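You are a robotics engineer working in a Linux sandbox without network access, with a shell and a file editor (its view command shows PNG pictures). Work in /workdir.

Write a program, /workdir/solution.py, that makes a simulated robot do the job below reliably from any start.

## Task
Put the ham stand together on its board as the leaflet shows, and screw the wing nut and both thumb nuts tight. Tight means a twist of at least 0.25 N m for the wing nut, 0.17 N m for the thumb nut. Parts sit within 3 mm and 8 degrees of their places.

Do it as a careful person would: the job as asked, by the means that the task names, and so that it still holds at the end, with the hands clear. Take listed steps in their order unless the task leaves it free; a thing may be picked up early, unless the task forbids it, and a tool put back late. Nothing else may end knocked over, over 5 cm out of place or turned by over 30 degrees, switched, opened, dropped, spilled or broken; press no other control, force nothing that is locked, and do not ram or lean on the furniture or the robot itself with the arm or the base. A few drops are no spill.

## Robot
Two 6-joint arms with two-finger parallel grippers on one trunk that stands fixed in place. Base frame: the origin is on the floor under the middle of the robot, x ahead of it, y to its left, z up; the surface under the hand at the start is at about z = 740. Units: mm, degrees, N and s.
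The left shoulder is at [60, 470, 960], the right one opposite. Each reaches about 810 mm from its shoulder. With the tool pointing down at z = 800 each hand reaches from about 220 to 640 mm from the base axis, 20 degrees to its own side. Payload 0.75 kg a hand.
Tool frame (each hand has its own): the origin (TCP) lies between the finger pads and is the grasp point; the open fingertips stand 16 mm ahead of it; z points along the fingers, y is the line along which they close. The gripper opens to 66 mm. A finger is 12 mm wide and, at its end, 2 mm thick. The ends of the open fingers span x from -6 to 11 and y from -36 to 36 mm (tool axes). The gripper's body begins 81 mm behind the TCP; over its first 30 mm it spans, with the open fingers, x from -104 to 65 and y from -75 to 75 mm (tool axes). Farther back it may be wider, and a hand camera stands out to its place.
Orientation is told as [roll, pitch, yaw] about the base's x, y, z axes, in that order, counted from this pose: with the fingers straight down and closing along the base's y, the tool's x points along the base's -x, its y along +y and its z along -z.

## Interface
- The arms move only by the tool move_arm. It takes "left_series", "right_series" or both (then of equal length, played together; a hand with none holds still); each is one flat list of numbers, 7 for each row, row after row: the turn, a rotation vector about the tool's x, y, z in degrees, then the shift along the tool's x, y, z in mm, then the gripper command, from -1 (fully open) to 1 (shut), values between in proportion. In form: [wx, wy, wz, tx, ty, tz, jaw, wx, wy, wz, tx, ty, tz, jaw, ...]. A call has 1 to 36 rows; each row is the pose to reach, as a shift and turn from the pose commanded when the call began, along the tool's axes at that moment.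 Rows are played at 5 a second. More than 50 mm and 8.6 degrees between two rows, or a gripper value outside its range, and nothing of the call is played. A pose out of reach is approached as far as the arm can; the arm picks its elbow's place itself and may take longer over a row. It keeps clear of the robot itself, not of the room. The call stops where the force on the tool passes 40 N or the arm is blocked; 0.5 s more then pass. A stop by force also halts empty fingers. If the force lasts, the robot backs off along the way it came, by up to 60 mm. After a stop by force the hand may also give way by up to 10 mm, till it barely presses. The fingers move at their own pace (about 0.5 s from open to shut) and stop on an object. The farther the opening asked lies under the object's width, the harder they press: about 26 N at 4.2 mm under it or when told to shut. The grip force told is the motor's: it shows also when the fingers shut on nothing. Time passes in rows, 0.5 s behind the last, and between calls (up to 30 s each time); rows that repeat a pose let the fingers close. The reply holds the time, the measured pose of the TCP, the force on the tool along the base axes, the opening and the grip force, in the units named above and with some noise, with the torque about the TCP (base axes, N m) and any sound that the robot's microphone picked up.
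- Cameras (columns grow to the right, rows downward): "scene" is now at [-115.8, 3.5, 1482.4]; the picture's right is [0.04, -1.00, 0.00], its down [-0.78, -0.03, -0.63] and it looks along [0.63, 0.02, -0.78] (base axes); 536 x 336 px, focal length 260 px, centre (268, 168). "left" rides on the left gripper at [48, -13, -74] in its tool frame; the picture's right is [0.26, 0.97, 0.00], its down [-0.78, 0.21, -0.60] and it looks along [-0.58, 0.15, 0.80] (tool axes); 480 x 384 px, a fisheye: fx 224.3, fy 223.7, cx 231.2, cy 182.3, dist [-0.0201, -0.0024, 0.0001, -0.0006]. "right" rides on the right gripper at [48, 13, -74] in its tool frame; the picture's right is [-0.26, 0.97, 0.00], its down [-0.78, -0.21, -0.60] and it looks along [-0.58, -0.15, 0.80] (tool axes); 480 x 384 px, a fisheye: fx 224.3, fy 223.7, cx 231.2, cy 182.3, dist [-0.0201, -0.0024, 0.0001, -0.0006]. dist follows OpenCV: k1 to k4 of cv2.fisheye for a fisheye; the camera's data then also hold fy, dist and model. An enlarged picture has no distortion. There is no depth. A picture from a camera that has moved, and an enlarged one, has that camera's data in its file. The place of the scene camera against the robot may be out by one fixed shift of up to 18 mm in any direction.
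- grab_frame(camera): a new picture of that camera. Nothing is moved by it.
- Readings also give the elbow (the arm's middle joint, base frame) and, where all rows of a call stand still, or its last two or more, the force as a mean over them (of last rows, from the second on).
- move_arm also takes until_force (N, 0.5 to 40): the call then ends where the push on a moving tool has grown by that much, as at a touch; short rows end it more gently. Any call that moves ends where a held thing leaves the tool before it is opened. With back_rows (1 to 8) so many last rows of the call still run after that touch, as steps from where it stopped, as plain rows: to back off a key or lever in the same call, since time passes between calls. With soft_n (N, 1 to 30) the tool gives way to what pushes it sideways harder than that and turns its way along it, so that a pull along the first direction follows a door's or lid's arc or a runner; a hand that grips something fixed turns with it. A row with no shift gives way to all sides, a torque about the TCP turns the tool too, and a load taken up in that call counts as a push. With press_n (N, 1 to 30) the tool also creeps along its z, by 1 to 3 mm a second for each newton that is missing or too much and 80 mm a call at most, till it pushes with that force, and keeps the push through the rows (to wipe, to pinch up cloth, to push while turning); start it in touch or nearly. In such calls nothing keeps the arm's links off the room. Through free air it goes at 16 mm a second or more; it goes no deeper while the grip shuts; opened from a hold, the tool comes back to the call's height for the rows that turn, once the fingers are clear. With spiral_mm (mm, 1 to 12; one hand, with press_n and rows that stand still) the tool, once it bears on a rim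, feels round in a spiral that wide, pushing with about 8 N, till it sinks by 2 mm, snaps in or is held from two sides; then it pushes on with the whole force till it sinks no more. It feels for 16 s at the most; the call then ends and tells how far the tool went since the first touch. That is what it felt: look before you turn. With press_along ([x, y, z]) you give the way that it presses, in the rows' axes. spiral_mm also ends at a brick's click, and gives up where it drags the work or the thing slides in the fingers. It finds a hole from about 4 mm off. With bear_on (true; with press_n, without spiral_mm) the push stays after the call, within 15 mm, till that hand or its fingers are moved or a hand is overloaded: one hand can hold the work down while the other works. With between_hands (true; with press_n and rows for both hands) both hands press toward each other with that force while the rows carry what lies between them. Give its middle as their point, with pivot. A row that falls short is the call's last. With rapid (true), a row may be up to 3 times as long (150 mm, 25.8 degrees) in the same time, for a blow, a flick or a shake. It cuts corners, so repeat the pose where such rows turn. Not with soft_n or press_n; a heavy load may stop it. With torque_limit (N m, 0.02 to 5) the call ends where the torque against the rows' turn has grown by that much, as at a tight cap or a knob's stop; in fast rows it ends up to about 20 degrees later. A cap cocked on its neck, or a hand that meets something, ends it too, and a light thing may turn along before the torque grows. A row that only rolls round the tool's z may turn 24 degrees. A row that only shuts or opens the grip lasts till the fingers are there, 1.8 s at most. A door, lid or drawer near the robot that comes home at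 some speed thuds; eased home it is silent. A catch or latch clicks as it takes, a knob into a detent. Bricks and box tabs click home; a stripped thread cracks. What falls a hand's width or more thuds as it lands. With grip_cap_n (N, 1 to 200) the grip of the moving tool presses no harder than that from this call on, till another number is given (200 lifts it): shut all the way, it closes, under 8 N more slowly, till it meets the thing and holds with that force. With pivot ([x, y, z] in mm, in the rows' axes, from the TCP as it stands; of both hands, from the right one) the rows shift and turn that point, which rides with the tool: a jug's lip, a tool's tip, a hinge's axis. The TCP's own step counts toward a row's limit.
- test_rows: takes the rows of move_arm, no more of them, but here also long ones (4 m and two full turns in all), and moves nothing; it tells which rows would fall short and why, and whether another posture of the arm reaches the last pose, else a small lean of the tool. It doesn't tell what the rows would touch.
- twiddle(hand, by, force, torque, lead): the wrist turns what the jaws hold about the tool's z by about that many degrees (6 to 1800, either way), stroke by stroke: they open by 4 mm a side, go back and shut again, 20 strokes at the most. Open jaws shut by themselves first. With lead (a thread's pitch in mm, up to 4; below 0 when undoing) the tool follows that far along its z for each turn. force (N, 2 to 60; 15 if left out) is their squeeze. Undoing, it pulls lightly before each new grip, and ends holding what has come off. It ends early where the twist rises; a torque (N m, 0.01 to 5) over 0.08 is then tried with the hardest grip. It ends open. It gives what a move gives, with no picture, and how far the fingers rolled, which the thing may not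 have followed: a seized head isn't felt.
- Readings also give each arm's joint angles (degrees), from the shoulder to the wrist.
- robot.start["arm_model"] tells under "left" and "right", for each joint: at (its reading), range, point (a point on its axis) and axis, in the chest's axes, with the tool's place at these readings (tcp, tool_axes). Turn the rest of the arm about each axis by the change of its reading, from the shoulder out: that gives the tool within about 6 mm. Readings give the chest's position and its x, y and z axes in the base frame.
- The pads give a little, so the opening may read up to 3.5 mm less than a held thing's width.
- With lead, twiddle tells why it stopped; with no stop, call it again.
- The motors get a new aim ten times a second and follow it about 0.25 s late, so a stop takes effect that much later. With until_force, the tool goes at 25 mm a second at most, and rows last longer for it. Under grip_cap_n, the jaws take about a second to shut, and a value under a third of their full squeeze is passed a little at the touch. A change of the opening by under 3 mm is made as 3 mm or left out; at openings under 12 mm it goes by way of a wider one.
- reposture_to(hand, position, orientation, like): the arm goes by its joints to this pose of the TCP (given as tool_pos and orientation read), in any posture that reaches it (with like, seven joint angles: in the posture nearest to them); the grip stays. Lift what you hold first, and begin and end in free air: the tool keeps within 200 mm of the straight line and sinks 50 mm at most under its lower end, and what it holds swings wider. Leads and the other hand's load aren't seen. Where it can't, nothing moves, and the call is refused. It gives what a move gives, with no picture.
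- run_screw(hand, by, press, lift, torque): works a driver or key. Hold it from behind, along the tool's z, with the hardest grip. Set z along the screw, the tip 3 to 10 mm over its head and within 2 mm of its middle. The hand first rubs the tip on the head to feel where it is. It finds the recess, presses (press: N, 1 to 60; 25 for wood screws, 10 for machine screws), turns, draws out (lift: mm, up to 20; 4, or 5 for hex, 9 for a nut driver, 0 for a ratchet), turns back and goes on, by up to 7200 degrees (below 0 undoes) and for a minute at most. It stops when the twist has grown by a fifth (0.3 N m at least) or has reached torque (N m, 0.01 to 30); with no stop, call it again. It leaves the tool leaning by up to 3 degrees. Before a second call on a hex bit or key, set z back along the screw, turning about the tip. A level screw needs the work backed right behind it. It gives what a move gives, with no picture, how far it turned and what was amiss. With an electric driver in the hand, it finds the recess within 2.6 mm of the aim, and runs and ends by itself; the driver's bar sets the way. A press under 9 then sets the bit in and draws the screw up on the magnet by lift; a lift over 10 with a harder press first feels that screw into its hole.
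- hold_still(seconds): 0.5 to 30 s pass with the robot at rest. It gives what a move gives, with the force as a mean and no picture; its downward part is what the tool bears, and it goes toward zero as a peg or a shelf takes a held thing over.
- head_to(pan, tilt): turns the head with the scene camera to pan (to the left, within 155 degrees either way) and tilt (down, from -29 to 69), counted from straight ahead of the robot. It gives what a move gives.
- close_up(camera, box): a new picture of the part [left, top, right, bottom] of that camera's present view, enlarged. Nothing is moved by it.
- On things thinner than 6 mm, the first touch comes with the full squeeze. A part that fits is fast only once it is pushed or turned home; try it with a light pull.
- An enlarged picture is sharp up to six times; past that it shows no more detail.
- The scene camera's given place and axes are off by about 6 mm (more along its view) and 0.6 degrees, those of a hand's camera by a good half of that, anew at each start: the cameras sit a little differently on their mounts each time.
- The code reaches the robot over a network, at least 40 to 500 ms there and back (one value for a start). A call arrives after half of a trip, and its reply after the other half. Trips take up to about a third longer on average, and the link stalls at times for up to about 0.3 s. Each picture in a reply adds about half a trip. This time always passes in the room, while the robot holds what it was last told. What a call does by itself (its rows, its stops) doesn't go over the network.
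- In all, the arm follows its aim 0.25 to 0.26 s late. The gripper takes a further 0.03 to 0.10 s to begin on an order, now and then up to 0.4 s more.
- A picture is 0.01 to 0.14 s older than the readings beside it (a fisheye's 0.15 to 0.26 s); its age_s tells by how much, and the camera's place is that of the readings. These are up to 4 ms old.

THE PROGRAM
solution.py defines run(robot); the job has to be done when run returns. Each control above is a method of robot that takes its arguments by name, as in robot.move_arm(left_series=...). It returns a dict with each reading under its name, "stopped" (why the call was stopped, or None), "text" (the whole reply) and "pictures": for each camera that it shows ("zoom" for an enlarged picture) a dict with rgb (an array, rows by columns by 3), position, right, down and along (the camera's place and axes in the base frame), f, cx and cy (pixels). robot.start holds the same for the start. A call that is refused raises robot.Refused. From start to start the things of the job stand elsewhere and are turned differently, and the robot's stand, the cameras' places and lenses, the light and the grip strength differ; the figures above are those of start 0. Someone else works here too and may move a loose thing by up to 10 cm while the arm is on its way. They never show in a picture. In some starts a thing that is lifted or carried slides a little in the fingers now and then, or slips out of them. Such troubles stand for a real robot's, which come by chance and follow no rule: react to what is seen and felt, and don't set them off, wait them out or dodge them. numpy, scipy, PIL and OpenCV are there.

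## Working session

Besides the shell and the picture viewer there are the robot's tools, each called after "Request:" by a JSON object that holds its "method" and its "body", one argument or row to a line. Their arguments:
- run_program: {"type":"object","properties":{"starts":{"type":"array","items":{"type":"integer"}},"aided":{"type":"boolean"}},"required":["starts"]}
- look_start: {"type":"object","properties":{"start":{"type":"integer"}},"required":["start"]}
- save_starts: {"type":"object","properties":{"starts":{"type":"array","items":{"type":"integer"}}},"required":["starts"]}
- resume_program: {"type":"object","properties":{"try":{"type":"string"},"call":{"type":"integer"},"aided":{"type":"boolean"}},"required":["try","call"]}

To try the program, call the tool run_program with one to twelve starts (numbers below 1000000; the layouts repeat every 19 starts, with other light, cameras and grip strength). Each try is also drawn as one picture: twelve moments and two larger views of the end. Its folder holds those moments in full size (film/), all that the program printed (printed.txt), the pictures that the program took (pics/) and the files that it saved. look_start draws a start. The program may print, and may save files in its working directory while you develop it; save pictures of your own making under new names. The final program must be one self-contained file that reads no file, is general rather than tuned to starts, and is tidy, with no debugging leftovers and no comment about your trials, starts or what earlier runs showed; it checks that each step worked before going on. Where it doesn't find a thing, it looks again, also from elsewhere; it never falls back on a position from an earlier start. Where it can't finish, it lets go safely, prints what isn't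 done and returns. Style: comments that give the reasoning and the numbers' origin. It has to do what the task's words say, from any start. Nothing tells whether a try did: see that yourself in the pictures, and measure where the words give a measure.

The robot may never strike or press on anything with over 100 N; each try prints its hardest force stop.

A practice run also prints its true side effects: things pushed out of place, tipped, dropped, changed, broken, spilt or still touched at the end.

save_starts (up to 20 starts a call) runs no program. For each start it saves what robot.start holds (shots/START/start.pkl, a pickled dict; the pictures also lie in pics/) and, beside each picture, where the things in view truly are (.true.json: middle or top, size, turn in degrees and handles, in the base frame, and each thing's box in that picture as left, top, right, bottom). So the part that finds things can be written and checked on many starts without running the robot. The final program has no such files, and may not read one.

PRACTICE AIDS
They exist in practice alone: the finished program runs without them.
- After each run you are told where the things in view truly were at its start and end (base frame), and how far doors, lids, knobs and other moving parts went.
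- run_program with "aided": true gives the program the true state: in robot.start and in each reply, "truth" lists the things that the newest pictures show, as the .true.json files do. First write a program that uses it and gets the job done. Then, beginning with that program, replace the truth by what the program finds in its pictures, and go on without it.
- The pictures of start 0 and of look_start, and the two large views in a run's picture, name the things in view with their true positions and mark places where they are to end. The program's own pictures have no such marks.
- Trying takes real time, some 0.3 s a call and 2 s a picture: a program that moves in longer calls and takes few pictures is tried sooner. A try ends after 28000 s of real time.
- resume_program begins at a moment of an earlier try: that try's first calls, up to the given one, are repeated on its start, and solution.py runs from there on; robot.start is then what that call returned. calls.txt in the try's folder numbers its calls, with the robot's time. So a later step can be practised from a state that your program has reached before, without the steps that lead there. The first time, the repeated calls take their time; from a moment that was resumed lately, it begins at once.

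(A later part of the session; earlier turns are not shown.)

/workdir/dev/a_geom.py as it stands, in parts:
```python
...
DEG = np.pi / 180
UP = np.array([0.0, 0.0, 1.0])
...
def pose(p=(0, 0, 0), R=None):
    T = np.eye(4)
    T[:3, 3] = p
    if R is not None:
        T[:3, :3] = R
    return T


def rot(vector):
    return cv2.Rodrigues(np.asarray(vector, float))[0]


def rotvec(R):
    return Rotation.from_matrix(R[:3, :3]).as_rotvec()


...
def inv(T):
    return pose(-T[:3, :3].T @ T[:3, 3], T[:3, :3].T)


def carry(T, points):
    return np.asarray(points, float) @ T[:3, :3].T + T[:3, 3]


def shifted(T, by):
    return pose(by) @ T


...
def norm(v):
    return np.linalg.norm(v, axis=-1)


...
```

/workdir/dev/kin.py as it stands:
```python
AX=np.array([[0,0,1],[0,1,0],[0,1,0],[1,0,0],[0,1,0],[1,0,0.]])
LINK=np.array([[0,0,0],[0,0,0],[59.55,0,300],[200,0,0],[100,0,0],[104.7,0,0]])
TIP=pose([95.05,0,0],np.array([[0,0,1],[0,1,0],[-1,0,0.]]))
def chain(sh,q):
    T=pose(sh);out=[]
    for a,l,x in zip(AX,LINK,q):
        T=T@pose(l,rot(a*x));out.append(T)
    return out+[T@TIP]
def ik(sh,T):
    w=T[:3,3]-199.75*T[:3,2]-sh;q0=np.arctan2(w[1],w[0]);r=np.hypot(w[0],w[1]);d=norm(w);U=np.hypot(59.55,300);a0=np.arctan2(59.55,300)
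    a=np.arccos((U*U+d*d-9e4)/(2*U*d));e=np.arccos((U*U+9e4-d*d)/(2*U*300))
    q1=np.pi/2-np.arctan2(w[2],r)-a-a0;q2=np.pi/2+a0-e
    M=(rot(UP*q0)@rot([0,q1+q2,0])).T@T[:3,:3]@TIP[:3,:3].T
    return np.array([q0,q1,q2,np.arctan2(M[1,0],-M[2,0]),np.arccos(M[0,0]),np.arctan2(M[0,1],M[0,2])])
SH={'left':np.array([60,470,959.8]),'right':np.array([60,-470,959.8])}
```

```bash
cd /workdir; cat dev/a_geom.py dev/kin.py > solution.py; cat >> solution.py <<'E'
import pickle
np.set_printoptions(precision=2,suppress=True,linewidth=200)
R0=np.diag([-1.,1,-1])
def run(robot):
    rng=np.random.default_rng(1)
    for side in ('left',):
        sh=SH[side];sg=1 if side=='left' else -1
        def rd(r): return pose(r[side+'_tool_pos'],Rotation.from_euler('xyz',r[side+'_orientation'],degrees=True).as_matrix()@R0)
        st=dict(cmd=rd(robot.start))
        def play(qs):
            rows=[]
            for q in qs:
                D=inv(st['cmd'])@chain(sh,q)[-1];rows+=[*np.degrees(rotvec(D)),*D[:3,3],-1]
            r=robot.move_arm(**{side+'_series':[float(x) for x in rows]});st['cmd']=chain(sh,qs[-1])[-1]
            return rd(r)
        band=np.array([.32,.7,.42,.3,.3,.45])*DEG
        for p,lean in (((330,120*sg,1000),0),((350,0,1000),45)):
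            q0=ik(sh,st['cmd']);T1=pose(p,rot(UP*-.7*sg)@rot([0,-lean*DEG,0])@R0);q1=ik(sh,T1)
            play([q0+(q1-q0)*t for t in np.linspace(0,1,20)[1:]])
            for name,amps in (('none',[0,0,0]),('fast',[a*(-1)**k for k,a in enumerate(np.linspace(2.2,0,12))]),('slow',[a*(-1)**(k//2) for k,a in enumerate(np.repeat(np.linspace(1.6,0.3,7),2))]+[0]),('const',[1.2*(-1)**k for k in range(6)]+[.6,0]),('oneway',[-3,-3,-2,-1,0,1,1])):
                E=[]
                for k in range(8):
                    d=rng.normal(0,1.5,3);q=ik(sh,shifted(T1,d))
                    T=play([q+rng.normal(0,1.,6)*DEG]*2+[q+band*a for a in amps]);E.append(np.r_[T[:3,3]-T1[:3,3]-d,np.degrees(ik(sh,T)-q)])
                print(lean,name,'mean',np.mean(E,0),'sd',np.std(E,0))
E
```

```text
(no output)
```

Request:
{"method": "run_program", "body": {
  "starts": [2]
}}

```text
start 2: the program ran to its end; ended at 230 s after 82 calls; force stops 0; side effects: none; picture: runs/009_start2/film.png
truly, at the start (base frame, mm): ham stand board middle [517.0, -24.0, 844.0], turned -89.0 degrees; hip cradle middle [516.0, -437.0, 765.0], turned -32.0 degrees; drip dish middle [499.0, 278.0, 756.0], turned -173.0 degrees; dark upright middle [518.0, 430.0, 822.0], turned -90.0 degrees; stand arm middle [418.0, 370.0, 756.0], turned -90.0 degrees; hoof yoke middle [493.0, -305.0, 800.0], turned -90.0 degrees; clamp bar middle [323.0, -434.0, 746.0], turned -90.0 degrees; wing nut middle [582.0, 337.0, 753.0], turned 174.0 degrees; thumb nut middle [590.0, -276.0, 746.0], turned -178.0 degrees; thumb nut middle [396.0, -473.0, 752.0], turned -117.0 degrees; upright tray middle [468.0, 360.0, 746.0], turned -90.0 degrees; yoke tray middle [468.0, -380.0, 753.0], turned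 -90.0 degrees
truly, at the end (base frame, mm): ham stand board middle [517.0, -24.0, 844.0], turned -89.0 degrees; hip cradle middle [516.0, -437.0, 765.0], turned -32.0 degrees; drip dish middle [499.0, 278.0, 756.0], turned -173.0 degrees; dark upright middle [518.0, 430.0, 822.0], turned -90.0 degrees; stand arm middle [418.0, 370.0, 756.0], turned -90.0 degrees; hoof yoke middle [493.0, -305.0, 800.0], turned -90.0 degrees; clamp bar middle [323.0, -434.0, 746.0], turned -90.0 degrees; wing nut middle [582.0, 337.0, 753.0], turned 174.0 degrees; thumb nut middle [590.0, -276.0, 746.0], turned -178.0 degrees; thumb nut middle [396.0, -473.0, 752.0], turned -117.0 degrees; yoke tray middle [468.0, -380.0, 753.0], turned -90.0 degrees; ham stand leaflet middle [773.0, -11.0, 873.0], turned -93.0 degrees
0 none mean [ 0.73  0.78 -1.66  0.08  0.2   0.02  0.12  0.06 -0.05] sd [1.78 1.15 3.92 0.22 0.42 0.44 0.18 0.22 0.21]
0 fast mean [ 0.9   0.15 -2.59  0.05  0.37 -0.05  0.12  0.   -0.03] sd [0.74 0.37 1.5  0.06 0.19 0.14 0.09 0.14 0.07]
0 slow mean [ 0.03  0.21 -2.38 -0.    0.32 -0.02  0.05  0.13  0.  ] sd [0.58 0.46 0.95 0.06 0.15 0.16 0.08 0.11 0.12]
0 const mean [-0.25  0.08 -2.51 -0.06  0.31  0.02  0.1   0.1  -0.09] sd [0.61 0.92 1.21 0.09 0.21 0.2  0.04 0.14 0.07]
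0 oneway mean [ 0.52  1.53 -3.17  0.06  0.41  0.01  0.25  0.33  0.17] sd [0.25 0.57 0.8  0.03 0.11 0.17 0.09 0.13 0.13]
45 none mean [ 0.92  1.03 -5.41  0.09  0.51  0.02  0.04  0.26 -0.09] sd [1.81 2.16 5.85 0.25 0.5  0.34 0.28 0.25 0.3 ]
45 fast mean [-0.57  0.85 -5.4  -0.11  0.39  0.23  0.37  0.21 -0.26] sd [0.68 0.68 1.06 0.09 0.15 0.12 0.29 0.11 0.27]
45 slow mean [-0.47  1.07 -5.12 -0.09  0.35  0.25  0.34  0.22 -0.15] sd [0.5  0.75 1.03 0.06 0.08 0.14 0.27 0.14 0.22]
45 const mean [-0.33  0.37 -5.14 -0.08  0.46  0.08  0.19  0.23 -0.04] sd [1.09 0.92 1.87 0.09 0.2  0.16 0.31 0.12 0.23]
45 oneway mean [ 0.79  1.78 -4.58 -0.04  0.37  0.13  0.67  0.46 -0.03] sd [0.33 0.35 0.21 0.07 0.08 0.13 0.12 0.18 0.25]
```

```bash
cd /workdir
cat dev/a_geom.py dev/kin.py > solution.py; cat >> solution.py <<'E'
import pickle,time
R0=np.diag([-1.,1,-1])
def run(robot):
    rows={}
    for side,sg in (('left',1),('right',-1)):
        r=robot.start;sh=SH[side]
        T=pose(r[side+'_tool_pos'],Rotation.from_euler('xyz',r[side+'_orientation'],degrees=True).as_matrix()@R0)
        qs=[ik(sh,T),ik(sh,shifted(T,(0,0,max(0,1060-T[2,3])))) if norm(T[:2,3]-sh[:2])<500 else ik(sh,shifted(T,(-20,60*sg,max(0,1040-T[2,3])))),ik(sh,pose((250,560*sg,1100),R0))]
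        path=[qs[0]+(qs[1]-qs[0])*t for t in np.linspace(0,1,6)[1:]]+[qs[1]+(qs[2]-qs[1])*t for t in np.linspace(0,1,20)[1:]]
        out=[]
        for q in path:
            D=inv(T)@chain(sh,q)[-1];out+=[*np.degrees(rotvec(D)),*D[:3,3],-1]
        rows[side+'_series']=[float(x) for x in out]
    r=robot.move_arm(**rows)
    robot.head_to(pan=0,tilt=52)
    sp=robot.grab_frame(camera='scene')['pictures']['scene']
    C=inv(pose(sp['position'],np.c_[sp['right'],sp['down'],sp['along']]))
    P=carry(C,[(190,640,740),(190,-620,740),(640,640,740),(640,-620,740),(560,560,910)])
    uv=P[:,:2]/P[:,2:]*sp['f']+(sp['cx'],sp['cy']);lo,hi=uv.min(0),uv.max(0);print(sp['f'],sp['position'],lo,hi)
    pics=[sp]
    us=np.linspace(lo[0],hi[0],4);vs=np.linspace(lo[1],hi[1],3)
    for i in range(3):
        for j in range(2):
            pics.append(robot.close_up(camera='scene',box=[int(max(0,us[i]-2)),int(vs[j]-2),int(min(536,us[i+1]+2)),int(vs[j+1]+2)])['pictures']['zoom'])
    pickle.dump((pics,r.get('truth'),robot.grab_frame(camera='left'),robot.grab_frame(camera='right'),{k:v for k,v in r.items() if k!='pictures'}),open('log.pkl','wb'))
E
```

```text
(no output)
```

Request:
{"method": "run_program", "body": {
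  "starts": [19,20,21,22,23,24,25,26,27,28],
  "aided": true
}}

```text
start 19: the program ran to its end; ended at 10 s after 11 calls; force stops 0; side effects: none; picture: runs/010_start19/film.png
truly, at the start (base frame, mm): ham stand board middle [524.0, -22.0, 844.0], turned -89.0 degrees; hip cradle middle [501.0, -389.0, 765.0], turned -91.0 degrees; drip dish middle [522.0, 312.0, 756.0], turned 92.0 degrees; dark upright middle [481.0, 446.0, 822.0], turned 76.0 degrees; stand arm middle [414.0, 368.0, 756.0], turned -86.0 degrees; hoof yoke middle [493.0, -315.0, 800.0], turned -90.0 degrees; clamp bar middle [318.0, -270.0, 746.0], turned -117.0 degrees; wing nut middle [489.0, 383.0, 756.0], turned 114.0 degrees; thumb nut middle [338.0, -369.0, 746.0], turned 136.0 degrees; thumb nut middle [486.0, -464.0, 752.0], turned -86.0 degrees; upright tray middle [465.0, 362.0, 746.0], turned -86.0 degrees; yoke tray middle [468.0, -390.0, 753.0], turned -90.0 degrees
truly, at the end (base frame, mm): ham stand board middle [524.0, -22.0, 844.0], turned -89.0 degrees; hip cradle middle [501.0, -389.0, 765.0], turned -91.0 degrees; drip dish middle [522.0, 312.0, 756.0], turned 92.0 degrees; dark upright middle [481.0, 446.0, 822.0], turned 76.0 degrees; stand arm middle [414.0, 368.0, 756.0], turned -86.0 degrees; hoof yoke middle [493.0, -315.0, 800.0], turned -90.0 degrees; clamp bar middle [318.0, -270.0, 746.0], turned -117.0 degrees; wing nut middle [489.0, 383.0, 756.0], turned 114.0 degrees; thumb nut middle [338.0, -369.0, 746.0], turned 136.0 degrees; thumb nut middle [486.0, -464.0, 752.0], turned -86.0 degrees; bundle of envelopes middle [310.0, 850.0, 807.0], turned 80.0 degrees; coin middle [100.0, 848.0, 809.0], turned 80.0 degrees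; trinket dish middle [100.0, 870.0, 812.0], turned 0.0 degrees; yoke tray middle [468.0, -390.0, 753.0], turned -90.0 degrees
251.3 [-1.1720e+02 -1.0000e-01  1.4807e+03] [ 59.57628854 115.44364546] [469.38021555 237.98065758]

start 20: the program ran to its end; ended at 8 s after 11 calls; force stops 0; side effects: none; picture: runs/010_start20/film.png
truly, at the start (base frame, mm): ham stand board middle [407.0, 99.0, 844.0], turned -88.0 degrees; hip cradle middle [392.0, -288.0, 765.0], turned 81.0 degrees; drip dish middle [413.0, 385.0, 756.0], turned -90.0 degrees; dark upright middle [418.0, 530.0, 822.0], turned -90.0 degrees; stand arm middle [318.0, 470.0, 756.0], turned -90.0 degrees; hoof yoke middle [393.0, -205.0, 800.0], turned -90.0 degrees; clamp bar middle [300.0, -230.0, 752.0], turned -90.0 degrees; wing nut middle [418.0, 455.0, 756.0], turned -90.0 degrees; thumb nut middle [481.0, -160.0, 746.0], turned 158.0 degrees; thumb nut middle [255.0, -372.0, 746.0], turned -147.0 degrees; upright tray middle [368.0, 460.0, 746.0], turned -90.0 degrees; yoke tray middle [368.0, -280.0, 753.0], turned -90.0 degrees; yellow t-shirt middle [641.0, 568.0, 777.0], its own corners (two of the hem, then the upper outer ends) [[638.0, 572.0, 769.0], [647.0, 563.0, 746.0], [663.0, 637.0, 746.0], [652.0, 488.0, 766.0]], the middle of its top edge [703.0, 572.0, 750.0], 21% lying open; white wash basket middle [648.0, 575.0, 780.0], turned 0.0 degrees
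truly, at the end (base frame, mm): ham stand board middle [407.0, 99.0, 844.0], turned -88.0 degrees; hip cradle middle [392.0, -288.0, 765.0], turned 81.0 degrees; drip dish middle [413.0, 385.0, 756.0], turned -90.0 degrees; dark upright middle [418.0, 530.0, 822.0], turned -90.0 degrees; stand arm middle [318.0, 470.0, 756.0], turned -90.0 degrees; hoof yoke middle [393.0, -205.0, 800.0], turned -90.0 degrees; clamp bar middle [300.0, -230.0, 752.0], turned -90.0 degrees; wing nut middle [418.0, 455.0, 756.0], turned -90.0 degrees; thumb nut middle [481.0, -160.0, 746.0], turned 158.0 degrees; thumb nut middle [255.0, -372.0, 746.0], turned -147.0 degrees; upright tray middle [368.0, 460.0, 746.0], turned -90.0 degrees
219.1 [-1.1710e+02 -1.0000e-01  1.4807e+03] [ 86.19806416 122.19603741] [443.50377127 229.07751049]

start 21: the program ran to its end; ended at 8 s after 11 calls; force stops 0; side effects: none; picture: runs/010_start21/film.png
truly, at the start (base frame, mm): ham stand board middle [517.0, -24.0, 844.0], turned -89.0 degrees; hip cradle middle [516.0, -437.0, 765.0], turned -32.0 degrees; drip dish middle [499.0, 278.0, 756.0], turned -173.0 degrees; dark upright middle [518.0, 430.0, 822.0], turned -90.0 degrees; stand arm middle [418.0, 370.0, 756.0], turned -90.0 degrees; hoof yoke middle [493.0, -305.0, 800.0], turned -90.0 degrees; clamp bar middle [323.0, -433.0, 746.0], turned -90.0 degrees; thumb nut middle [590.0, -276.0, 746.0], turned -178.0 degrees; thumb nut middle [396.0, -473.0, 752.0], turned -117.0 degrees; upright tray middle [468.0, 360.0, 746.0], turned -90.0 degrees; yoke tray middle [468.0, -380.0, 753.0], turned -90.0 degrees
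truly, at the end (base frame, mm): ham stand board middle [517.0, -24.0, 844.0], turned -89.0 degrees; hip cradle middle [516.0, -437.0, 765.0], turned -32.0 degrees; drip dish middle [499.0, 278.0, 756.0], turned -173.0 degrees; dark upright middle [518.0, 430.0, 822.0], turned -90.0 degrees; stand arm middle [418.0, 370.0, 756.0], turned -90.0 degrees; hoof yoke middle [493.0, -305.0, 800.0], turned -90.0 degrees; clamp bar middle [323.0, -433.0, 746.0], turned -90.0 degrees; thumb nut middle [590.0, -276.0, 746.0], turned -178.0 degrees; thumb nut middle [396.0, -473.0, 752.0], turned -117.0 degrees; bundle of envelopes middle [310.0, 850.0, 807.0], turned 80.0 degrees; coin middle [100.0, 848.0, 809.0], turned 80.0 degrees; trinket dish middle [100.0, 870.0, 812.0], turned 0.0 degrees
239.9 [-117.2    0.  1480.6] [ 69.44964512 117.43256529] [460.63403437 234.53252965]

start 22: the program ran to its end; ended at 8 s after 11 calls; force stops 0; side effects: none; picture: runs/010_start22/film.png
truly, at the start (base frame, mm): ham stand board middle [512.0, -5.0, 844.0], turned -92.0 degrees; hip cradle middle [522.0, -425.0, 765.0], turned -77.0 degrees; drip dish middle [478.0, 288.0, 756.0], turned -89.0 degrees; dark upright middle [488.0, 391.0, 822.0], turned -80.0 degrees; stand arm middle [382.0, 372.0, 756.0], turned -89.0 degrees; hoof yoke middle [485.0, -306.0, 800.0], turned -77.0 degrees; clamp bar middle [316.0, -282.0, 746.0], turned -98.0 degrees; wing nut middle [433.0, 358.0, 756.0], turned 116.0 degrees; thumb nut middle [313.0, -427.0, 746.0], turned -16.0 degrees; thumb nut middle [445.0, -452.0, 752.0], turned 87.0 degrees; upright tray middle [433.0, 362.0, 746.0], turned -89.0 degrees; yoke tray middle [477.0, -384.0, 753.0], turned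 -77.0 degrees
truly, at the end (base frame, mm): ham stand board middle [512.0, -5.0, 844.0], turned -92.0 degrees; hip cradle middle [522.0, -425.0, 765.0], turned -77.0 degrees; drip dish middle [478.0, 288.0, 756.0], turned -89.0 degrees; dark upright middle [488.0, 391.0, 822.0], turned -80.0 degrees; stand arm middle [382.0, 372.0, 756.0], turned -89.0 degrees; hoof yoke middle [485.0, -306.0, 800.0], turned -77.0 degrees; clamp bar middle [316.0, -282.0, 746.0], turned -98.0 degrees; wing nut middle [433.0, 358.0, 756.0], turned 116.0 degrees; thumb nut middle [313.0, -427.0, 746.0], turned -16.0 degrees; thumb nut middle [445.0, -452.0, 752.0], turned 87.0 degrees; bundle of envelopes middle [310.0, 850.0, 807.0], turned 80.0 degrees; coin middle [100.0, 848.0, 809.0], turned 80.0 degrees; upright tray middle [433.0, 362.0, 746.0], turned -89.0 degrees
258.6 [-1.1740e+02  1.0000e-01  1.4806e+03] [ 54.29612792 112.94393117] [475.69920281 239.36724208]

start 23: the program ran to its end; ended at 8 s after 11 calls; force stops 0; side effects: none; picture: runs/010_start23/film.png
truly, at the start (base frame, mm): ham stand board middle [467.0, 96.0, 844.0], turned -94.0 degrees; hip cradle middle [548.0, -285.0, 759.0], turned 89.0 degrees; drip dish middle [463.0, 385.0, 756.0], turned -90.0 degrees; dark upright middle [468.0, 530.0, 822.0], turned -90.0 degrees; stand arm middle [368.0, 470.0, 756.0], turned -90.0 degrees; hoof yoke middle [430.0, -196.0, 800.0], turned -92.0 degrees; clamp bar middle [374.0, -252.0, 752.0], turned -174.0 degrees; wing nut middle [425.0, 453.0, 756.0], turned 156.0 degrees; thumb nut middle [420.0, -319.0, 752.0], turned 22.0 degrees; thumb nut middle [337.0, -357.0, 752.0], turned -92.0 degrees; yoke tray middle [402.0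, -270.0, 753.0], turned -92.0 degrees; ham stand leaflet middle [731.0, 12.0, 873.0], turned -102.0 degrees
truly, at the end (base frame, mm): ham stand board middle [467.0, 96.0, 844.0], turned -94.0 degrees; hip cradle middle [548.0, -285.0, 759.0], turned 89.0 degrees; drip dish middle [463.0, 385.0, 756.0], turned -90.0 degrees; dark upright middle [468.0, 530.0, 822.0], turned -90.0 degrees; stand arm middle [368.0, 470.0, 756.0], turned -90.0 degrees; hoof yoke middle [430.0, -196.0, 800.0], turned -92.0 degrees; clamp bar middle [374.0, -252.0, 752.0], turned -174.0 degrees; wing nut middle [425.0, 453.0, 756.0], turned 156.0 degrees; thumb nut middle [420.0, -319.0, 752.0], turned 22.0 degrees; thumb nut middle [337.0, -357.0, 752.0], turned -92.0 degrees; upright tray middle [418.0, 460.0, 746.0], turned -90.0 degrees
261.6 [-1.1700e+02 -1.0000e-01  1.4809e+03] [ 50.89805366 113.85456257] [477.71055223 241.44881006]

start 24: the program ran to its end; ended at 13 s after 11 calls; force stops 0; side effects: none; picture: runs/010_start24/film.png
truly, at the start (base frame, mm): ham stand board middle [508.0, 93.0, 844.0], turned -83.0 degrees; hip cradle middle [597.0, -285.0, 759.0], turned -73.0 degrees; drip dish middle [495.0, 385.0, 756.0], turned -90.0 degrees; dark upright middle [472.0, 543.0, 822.0], turned -58.0 degrees; stand arm middle [401.0, 471.0, 756.0], turned -90.0 degrees; hoof yoke middle [493.0, -205.0, 800.0], turned -90.0 degrees; clamp bar middle [325.0, -156.0, 746.0], turned 24.0 degrees; wing nut middle [382.0, 366.0, 756.0], turned -10.0 degrees; thumb nut middle [341.0, -286.0, 746.0], turned 72.0 degrees; thumb nut middle [512.0, -380.0, 752.0], turned -103.0 degrees; yoke tray middle [468.0, -280.0, 753.0], turned -90.0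 degrees; upright tray middle [451.0, 461.0, 746.0], turned -90.0 degrees
truly, at the end (base frame, mm): ham stand board middle [508.0, 93.0, 844.0], turned -83.0 degrees; hip cradle middle [597.0, -285.0, 759.0], turned -73.0 degrees; drip dish middle [495.0, 385.0, 756.0], turned -90.0 degrees; dark upright middle [472.0, 543.0, 822.0], turned -58.0 degrees; stand arm middle [401.0, 471.0, 756.0], turned -90.0 degrees; hoof yoke middle [493.0, -205.0, 800.0], turned -90.0 degrees; clamp bar middle [325.0, -156.0, 746.0], turned 24.0 degrees; wing nut middle [382.0, 366.0, 756.0], turned -10.0 degrees; thumb nut middle [341.0, -286.0, 746.0], turned 72.0 degrees; thumb nut middle [512.0, -380.0, 752.0], turned -103.0 degrees; upright tray middle [451.0, 461.0, 746.0], turned -90.0 degrees
251.5 [-117.2   -0.  1480.7] [ 59.76081805 114.94305163] [469.73170752 237.46148494]

start 25: the program ran to its end; ended at 12 s after 11 calls; force stops 0; side effects: none; picture: runs/010_start25/film.png
truly, at the start (base frame, mm): ham stand board middle [415.0, 85.0, 844.0], turned -94.0 degrees; hip cradle middle [388.0, -338.0, 765.0], turned -91.0 degrees; drip dish middle [401.0, 390.0, 756.0], turned -88.0 degrees; dark upright middle [369.0, 538.0, 822.0], turned 46.0 degrees; stand arm middle [303.0, 471.0, 756.0], turned -88.0 degrees; hoof yoke middle [380.0, -213.0, 800.0], turned -91.0 degrees; clamp bar middle [499.0, -215.0, 746.0], turned -101.0 degrees; wing nut middle [385.0, 473.0, 756.0], turned 18.0 degrees; thumb nut middle [291.0, -322.0, 752.0], turned -91.0 degrees; thumb nut middle [274.0, -373.0, 752.0], turned -64.0 degrees; upright tray middle [354.0, 463.0, 746.0], turned -88.0 degrees; yoke tray middle [354.0, -288.0, 753.0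], turned -91.0 degrees; ham stand leaflet middle [626.0, 88.0, 873.0], turned -87.0 degrees
truly, at the end (base frame, mm): ham stand board middle [415.0, 85.0, 844.0], turned -94.0 degrees; hip cradle middle [388.0, -338.0, 765.0], turned -91.0 degrees; drip dish middle [401.0, 390.0, 756.0], turned -88.0 degrees; dark upright middle [369.0, 538.0, 822.0], turned 46.0 degrees; stand arm middle [303.0, 471.0, 756.0], turned -88.0 degrees; hoof yoke middle [380.0, -213.0, 800.0], turned -91.0 degrees; clamp bar middle [499.0, -215.0, 746.0], turned -101.0 degrees; wing nut middle [385.0, 473.0, 756.0], turned 18.0 degrees; thumb nut middle [291.0, -322.0, 752.0], turned -91.0 degrees; thumb nut middle [274.0, -373.0, 752.0], turned -64.0 degrees; upright tray middle [354.0, 463.0, 746.0], turned -88.0 degrees
260.3 [-117.4    0.  1480.6] [ 52.51569053 112.72670336] [476.67566914 239.52221665]

start 26: the program ran to its end; ended at 11 s after 11 calls; force stops 0; side effects: none; picture: runs/010_start26/film.png
truly, at the start (base frame, mm): ham stand board middle [449.0, -13.0, 844.0], turned -115.0 degrees; hip cradle middle [513.0, -403.0, 765.0], turned 80.0 degrees; drip dish middle [486.0, 274.0, 756.0], turned 107.0 degrees; dark upright middle [518.0, 430.0, 822.0], turned -90.0 degrees; stand arm middle [418.0, 370.0, 756.0], turned -90.0 degrees; hoof yoke middle [508.0, -311.0, 800.0], turned -85.0 degrees; clamp bar middle [418.0, -344.0, 752.0], turned -85.0 degrees; wing nut middle [525.0, 334.0, 756.0], turned -5.0 degrees; thumb nut middle [325.0, -384.0, 746.0], turned -79.0 degrees; thumb nut middle [437.0, -483.0, 752.0], turned -85.0 degrees; upright tray middle [468.0, 360.0, 746.0], turned -90.0 degrees
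truly, at the end (base frame, mm): ham stand board middle [449.0, -13.0, 844.0], turned -115.0 degrees; hip cradle middle [513.0, -403.0, 765.0], turned 80.0 degrees; drip dish middle [486.0, 274.0, 756.0], turned 107.0 degrees; dark upright middle [518.0, 430.0, 822.0], turned -90.0 degrees; stand arm middle [418.0, 370.0, 756.0], turned -90.0 degrees; hoof yoke middle [508.0, -311.0, 800.0], turned -85.0 degrees; clamp bar middle [418.0, -344.0, 752.0], turned -85.0 degrees; wing nut middle [525.0, 334.0, 756.0], turned -5.0 degrees; thumb nut middle [325.0, -384.0, 746.0], turned -79.0 degrees; thumb nut middle [437.0, -483.0, 752.0], turned -85.0 degrees; bundle of envelopes middle [310.0, 850.0, 807.0], turned 80.0 degrees; coin middle [100.0, 848.0, 809.0], turned 80.0 degrees
220.4 [-1.1720e+02 -2.0000e-01  1.4806e+03] [ 85.15723918 121.5422817 ] [444.45251223 229.04502256]

start 27: the program ran to its end; ended at 8 s after 11 calls; force stops 0; side effects: none; picture: runs/010_start27/film.png
truly, at the start (base frame, mm): ham stand board middle [458.0, 40.0, 844.0], turned -90.0 degrees; hip cradle middle [453.0, -380.0, 765.0], turned -90.0 degrees; drip dish middle [446.0, 327.0, 756.0], turned -102.0 degrees; dark upright middle [493.0, 419.0, 822.0], turned 85.0 degrees; stand arm middle [381.0, 440.0, 756.0], turned 71.0 degrees; hoof yoke middle [443.0, -255.0, 800.0], turned -90.0 degrees; clamp bar middle [309.0, -192.0, 746.0], turned -128.0 degrees; wing nut middle [524.0, 307.0, 750.0], turned 169.0 degrees; thumb nut middle [302.0, -338.0, 746.0], turned 19.0 degrees; thumb nut middle [325.0, -463.0, 746.0], turned 171.0 degrees; yoke tray middle [418.0, -330.0, 753.0], turned -90.0 degrees; upright tray middle [418.0, 410.0,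 746.0], turned -102.0 degrees; ham stand leaflet middle [734.0, -40.0, 873.0], turned -101.0 degrees
truly, at the end (base frame, mm): ham stand board middle [458.0, 40.0, 844.0], turned -90.0 degrees; hip cradle middle [453.0, -380.0, 765.0], turned -90.0 degrees; drip dish middle [446.0, 327.0, 756.0], turned -102.0 degrees; dark upright middle [493.0, 419.0, 822.0], turned 85.0 degrees; stand arm middle [381.0, 440.0, 756.0], turned 71.0 degrees; hoof yoke middle [443.0, -255.0, 800.0], turned -90.0 degrees; clamp bar middle [309.0, -192.0, 746.0], turned -128.0 degrees; thumb nut middle [302.0, -338.0, 746.0], turned 19.0 degrees; thumb nut middle [325.0, -463.0, 746.0], turned 171.0 degrees; upright tray middle [418.0, 410.0, 746.0], turned -102.0 degrees; bundle of envelopes middle [260.0, 900.0, 807.0], turned 80.0 degrees
228.2 [-1.1730e+02  2.0000e-01  1.4805e+03] [ 79.52571505 119.43743273] [451.48146176 231.19448334]

start 28: the program ran to its end; ended at 13 s after 11 calls; force stops 0; side effects: none; picture: runs/010_start28/film.png
truly, at the start (base frame, mm): ham stand board middle [515.0, -20.0, 844.0], turned -93.0 degrees; hip cradle middle [502.0, -431.0, 765.0], turned -89.0 degrees; drip dish middle [513.0, 285.0, 756.0], turned -90.0 degrees; dark upright middle [518.0, 430.0, 822.0], turned -90.0 degrees; stand arm middle [418.0, 370.0, 756.0], turned -90.0 degrees; hoof yoke middle [490.0, -306.0, 800.0], turned -89.0 degrees; clamp bar middle [397.0, -333.0, 752.0], turned -89.0 degrees; wing nut middle [518.0, 355.0, 756.0], turned -90.0 degrees; thumb nut middle [320.0, -351.0, 746.0], turned 177.0 degrees; thumb nut middle [406.0, -472.0, 752.0], turned -89.0 degrees; yoke tray middle [466.0, -381.0, 753.0], turned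 -89.0 degrees; upright tray middle [468.0, 360.0, 746.0], turned -90.0 degrees; ham stand leaflet middle [785.0, -68.0, 873.0], turned -86.0 degrees
truly, at the end (base frame, mm): ham stand board middle [515.0, -20.0, 844.0], turned -93.0 degrees; hip cradle middle [502.0, -431.0, 765.0], turned -89.0 degrees; drip dish middle [513.0, 285.0, 756.0], turned -90.0 degrees; dark upright middle [518.0, 430.0, 822.0], turned -90.0 degrees; stand arm middle [418.0, 370.0, 756.0], turned -90.0 degrees; hoof yoke middle [490.0, -306.0, 800.0], turned -89.0 degrees; clamp bar middle [397.0, -333.0, 752.0], turned -89.0 degrees; wing nut middle [518.0, 355.0, 756.0], turned -90.0 degrees; thumb nut middle [320.0, -351.0, 746.0], turned 177.0 degrees; thumb nut middle [406.0, -472.0, 752.0], turned -89.0 degrees; bundle of envelopes middle [310.0, 850.0, 807.0], turned 80.0 degrees; coin middle [100.0, 848.0, 809.0], turned 80.0 degrees; trinket dish middle [100.0, 870.0, 812.0], turned 0.0 degrees
261.3 [-117.1    0.  1480.7] [ 51.51113315 113.38121344] [477.7031392  240.70152025]
```

```bash
cd /workdir; ls; ls dev runs; cat dev/a_geom.py
```

```text
dev
layouts.txt
mont.py
pics
runs
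shots
solution.py
start0
dev:
a_geom.py
c_vision.py
cams.pkl
dims.py
fitd.py
kin.py
shapes_d.py
t1.py
t2.py
t3.py
t4.py
t5.py
t6.py
x0.py

runs:
002_start1
003_start0
004_start0
005_start1
006_start0
007_start1
008_start2
009_start2
010_start19
010_start20
010_start21
010_start22
010_start23
010_start24
010_start25
010_start26
010_start27
010_start28
import itertools

import cv2
import numpy as np
from scipy.spatial import ConvexHull
from scipy.spatial.transform import Rotation

DEG = np.pi / 180
UP = np.array([0.0, 0.0, 1.0])
TABLE_Z = 740.0


# ---------------------------------------------------------------------------
# Poses: 4 x 4 matrices, mm and radians
# ---------------------------------------------------------------------------
def pose(p=(0, 0, 0), R=None):
    T = np.eye(4)
    T[:3, 3] = p
    if R is not None:
        T[:3, :3] = R
    return T


def rot(vector):
    return cv2.Rodrigues(np.asarray(vector, float))[0]


def rotvec(R):
    return Rotation.from_matrix(R[:3, :3]).as_rotvec()


def flat(x=0.0, y=0.0, z=0.0, yaw=0.0):
    """The pose of something that stands upright."""
    return pose((x, y, z), rot(UP * yaw))


def inv(T):
    return pose(-T[:3, :3].T @ T[:3, 3], T[:3, :3].T)


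def carry(T, points):
    return np.asarray(points, float) @ T[:3, :3].T + T[:3, 3]


def shifted(T, by):
    return pose(by) @ T


def yaw_of(T):
    return np.arctan2(T[1, 0], T[0, 0])


def tilt_of(T):
    return np.arccos(np.clip(T[2, 2], -1, 1))


def wrap(angle, period=2 * np.pi):
    return (angle + period / 2) % period - period / 2


def norm(v):
    return np.linalg.norm(v, axis=-1)


def adjoint(T):
    """Takes a small motion (shift, turn) in the axes of T to the base frame."""
    A = np.zeros((6, 6))
    A[:3, :3] = A[3:, 3:] = T[:3, :3]
    A[:3, 3:] = np.cross(T[:3, 3], T[:3, :3].T).T
    return A


def spread(xy, z, tilt, yaw):
    """Six standard deviations of a pose, given in mm and degrees."""
    return np.array([xy, xy, z, tilt * DEG, tilt * DEG, yaw * DEG])


# ---------------------------------------------------------------------------
# Shapes: convex solids (they hide and they collide) and the edges a camera sees
# ---------------------------------------------------------------------------
class Shape:
    """Each edge carries a slack: how far, in mm, it may show off its drawn place."""

    def __init__(self):
        self.solids, self.corners = [], []
        self.lines, self.circles, self.mantles = [], [], []

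    def solid(self, points, slack=None):
        """The hull of these points; with a slack, its creases are edges too."""
        points = np.array(points, float)
        hull = ConvexHull(points)
        self.solids.append(np.unique(hull.equations.round(4), axis=0))
        self.corners.append(points[hull.vertices])
        if slack:
            for i, near in enumerate(hull.neighbors):
                for k, j in enumerate(near):
                    if i < j and hull.equations[i, :3] @ hull.equations[j, :3] < 0.98:
                        self.line(*points[np.delete(hull.simplices[i], k)], slack)

    def box(self, xs, ys, zs, slack=None):
        self.solid(list(itertools.product(xs, ys, zs)), slack)

    def line(self, a, b, slack=0.1):
        self.lines.append([*a, *b, slack])

    def rectangle(self, xs, ys, z, slack=0.1):
        for x in xs:
            self.line((x, ys[0], z), (x, ys[1], z), slack)
        for y in ys:
            self.line((xs[0], y, z), (xs[1], y, z), slack)

    def circle(self, x, y, z, r, slack=0.1):
        self.circles.append((x, y, z, r, slack))

    def post(self, x, y, zs, rs, slack=0.15):
        """An upright cylinder or cone; its outline depends on the viewpoint."""
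        rs = np.broadcast_to(rs, 2)
        self.solid([(x + r * np.cos(a), y + r * np.sin(a), z)
                    for z, r in zip(zs, rs) for a in np.arange(12) * np.pi / 6])
        if slack:
            self.mantles.append((x, y, *zs, *rs, slack))

    def edges(self, eye, step):
        """Points on the edges as seen from eye: place, direction, slack."""
        lines = list(self.lines)
        for x, y, z0, z1, r0, r1, slack in self.mantles:
            d = eye - (x, y, z0)
            lean = (r0 + (r1 - r0) * d[2] / (z1 - z0)) / np.hypot(d[0], d[1])
            for side in (-1, 1) if abs(lean) < 0.9 else ():
                a = np.arctan2(d[1], d[0]) + side * np.arccos(lean)
                c, s = np.cos(a), np.sin(a)
                lines.append([x + r0 * c, y + r0 * s, z0, x + r1 * c, y + r1 * s, z1, slack])
        rows = [np.zeros((0, 7))]
        for line in np.array(lines):
            a, d = line[:3], line[3:6] - line[:3]
            n = int(round(norm(d) / (step * max(1.0, 2 * line[6]))))
            if n:
                t = (np.arange(n)[:, None] + 0.5) / n
                rows.append(np.c_[a + t * d, np.tile([*d / norm(d), line[6]], (n, 1))])
        for x, y, z, r, slack in self.circles:
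            n = max(8, int(9 * r / step))
            a = np.arange(n) * 2 * np.pi / n
            c, s, one = np.cos(a), np.sin(a), np.ones(n)
            rows.append(np.c_[x + r * c, y + r * s, z * one, -s, c, 0 * one, slack * one])
        rows = np.vstack(rows)
        return rows[:, :3], rows[:, 3:6], rows[:, 6]

    def hides(self, eye, points, grown):
        """Which lines of sight pass through the solids, each grown by so many mm."""
        hidden = np.zeros(len(points), bool)
        for planes in self.solids:
            start = planes[:, :3] @ eye + planes[:, 3] - grown
            rate = (points - eye) @ planes[:, :3].T
            t = -start / np.where(abs(rate) < 1e-9, 1e-9, rate)
            enter = np.where(rate <= -1e-9, t, 0).max(1)
            leave = np.where(rate > -1e-9, t, 1).min(1)
            hidden |= enter < np.minimum(leave, 1)
        return hidden

    def distance(self, points):
        """A lower bound of each point's distance from the solids."""
        return np.min([(points @ s[:, :3].T + s[:, 3]).max(1) for s in self.solids], axis=0)
```

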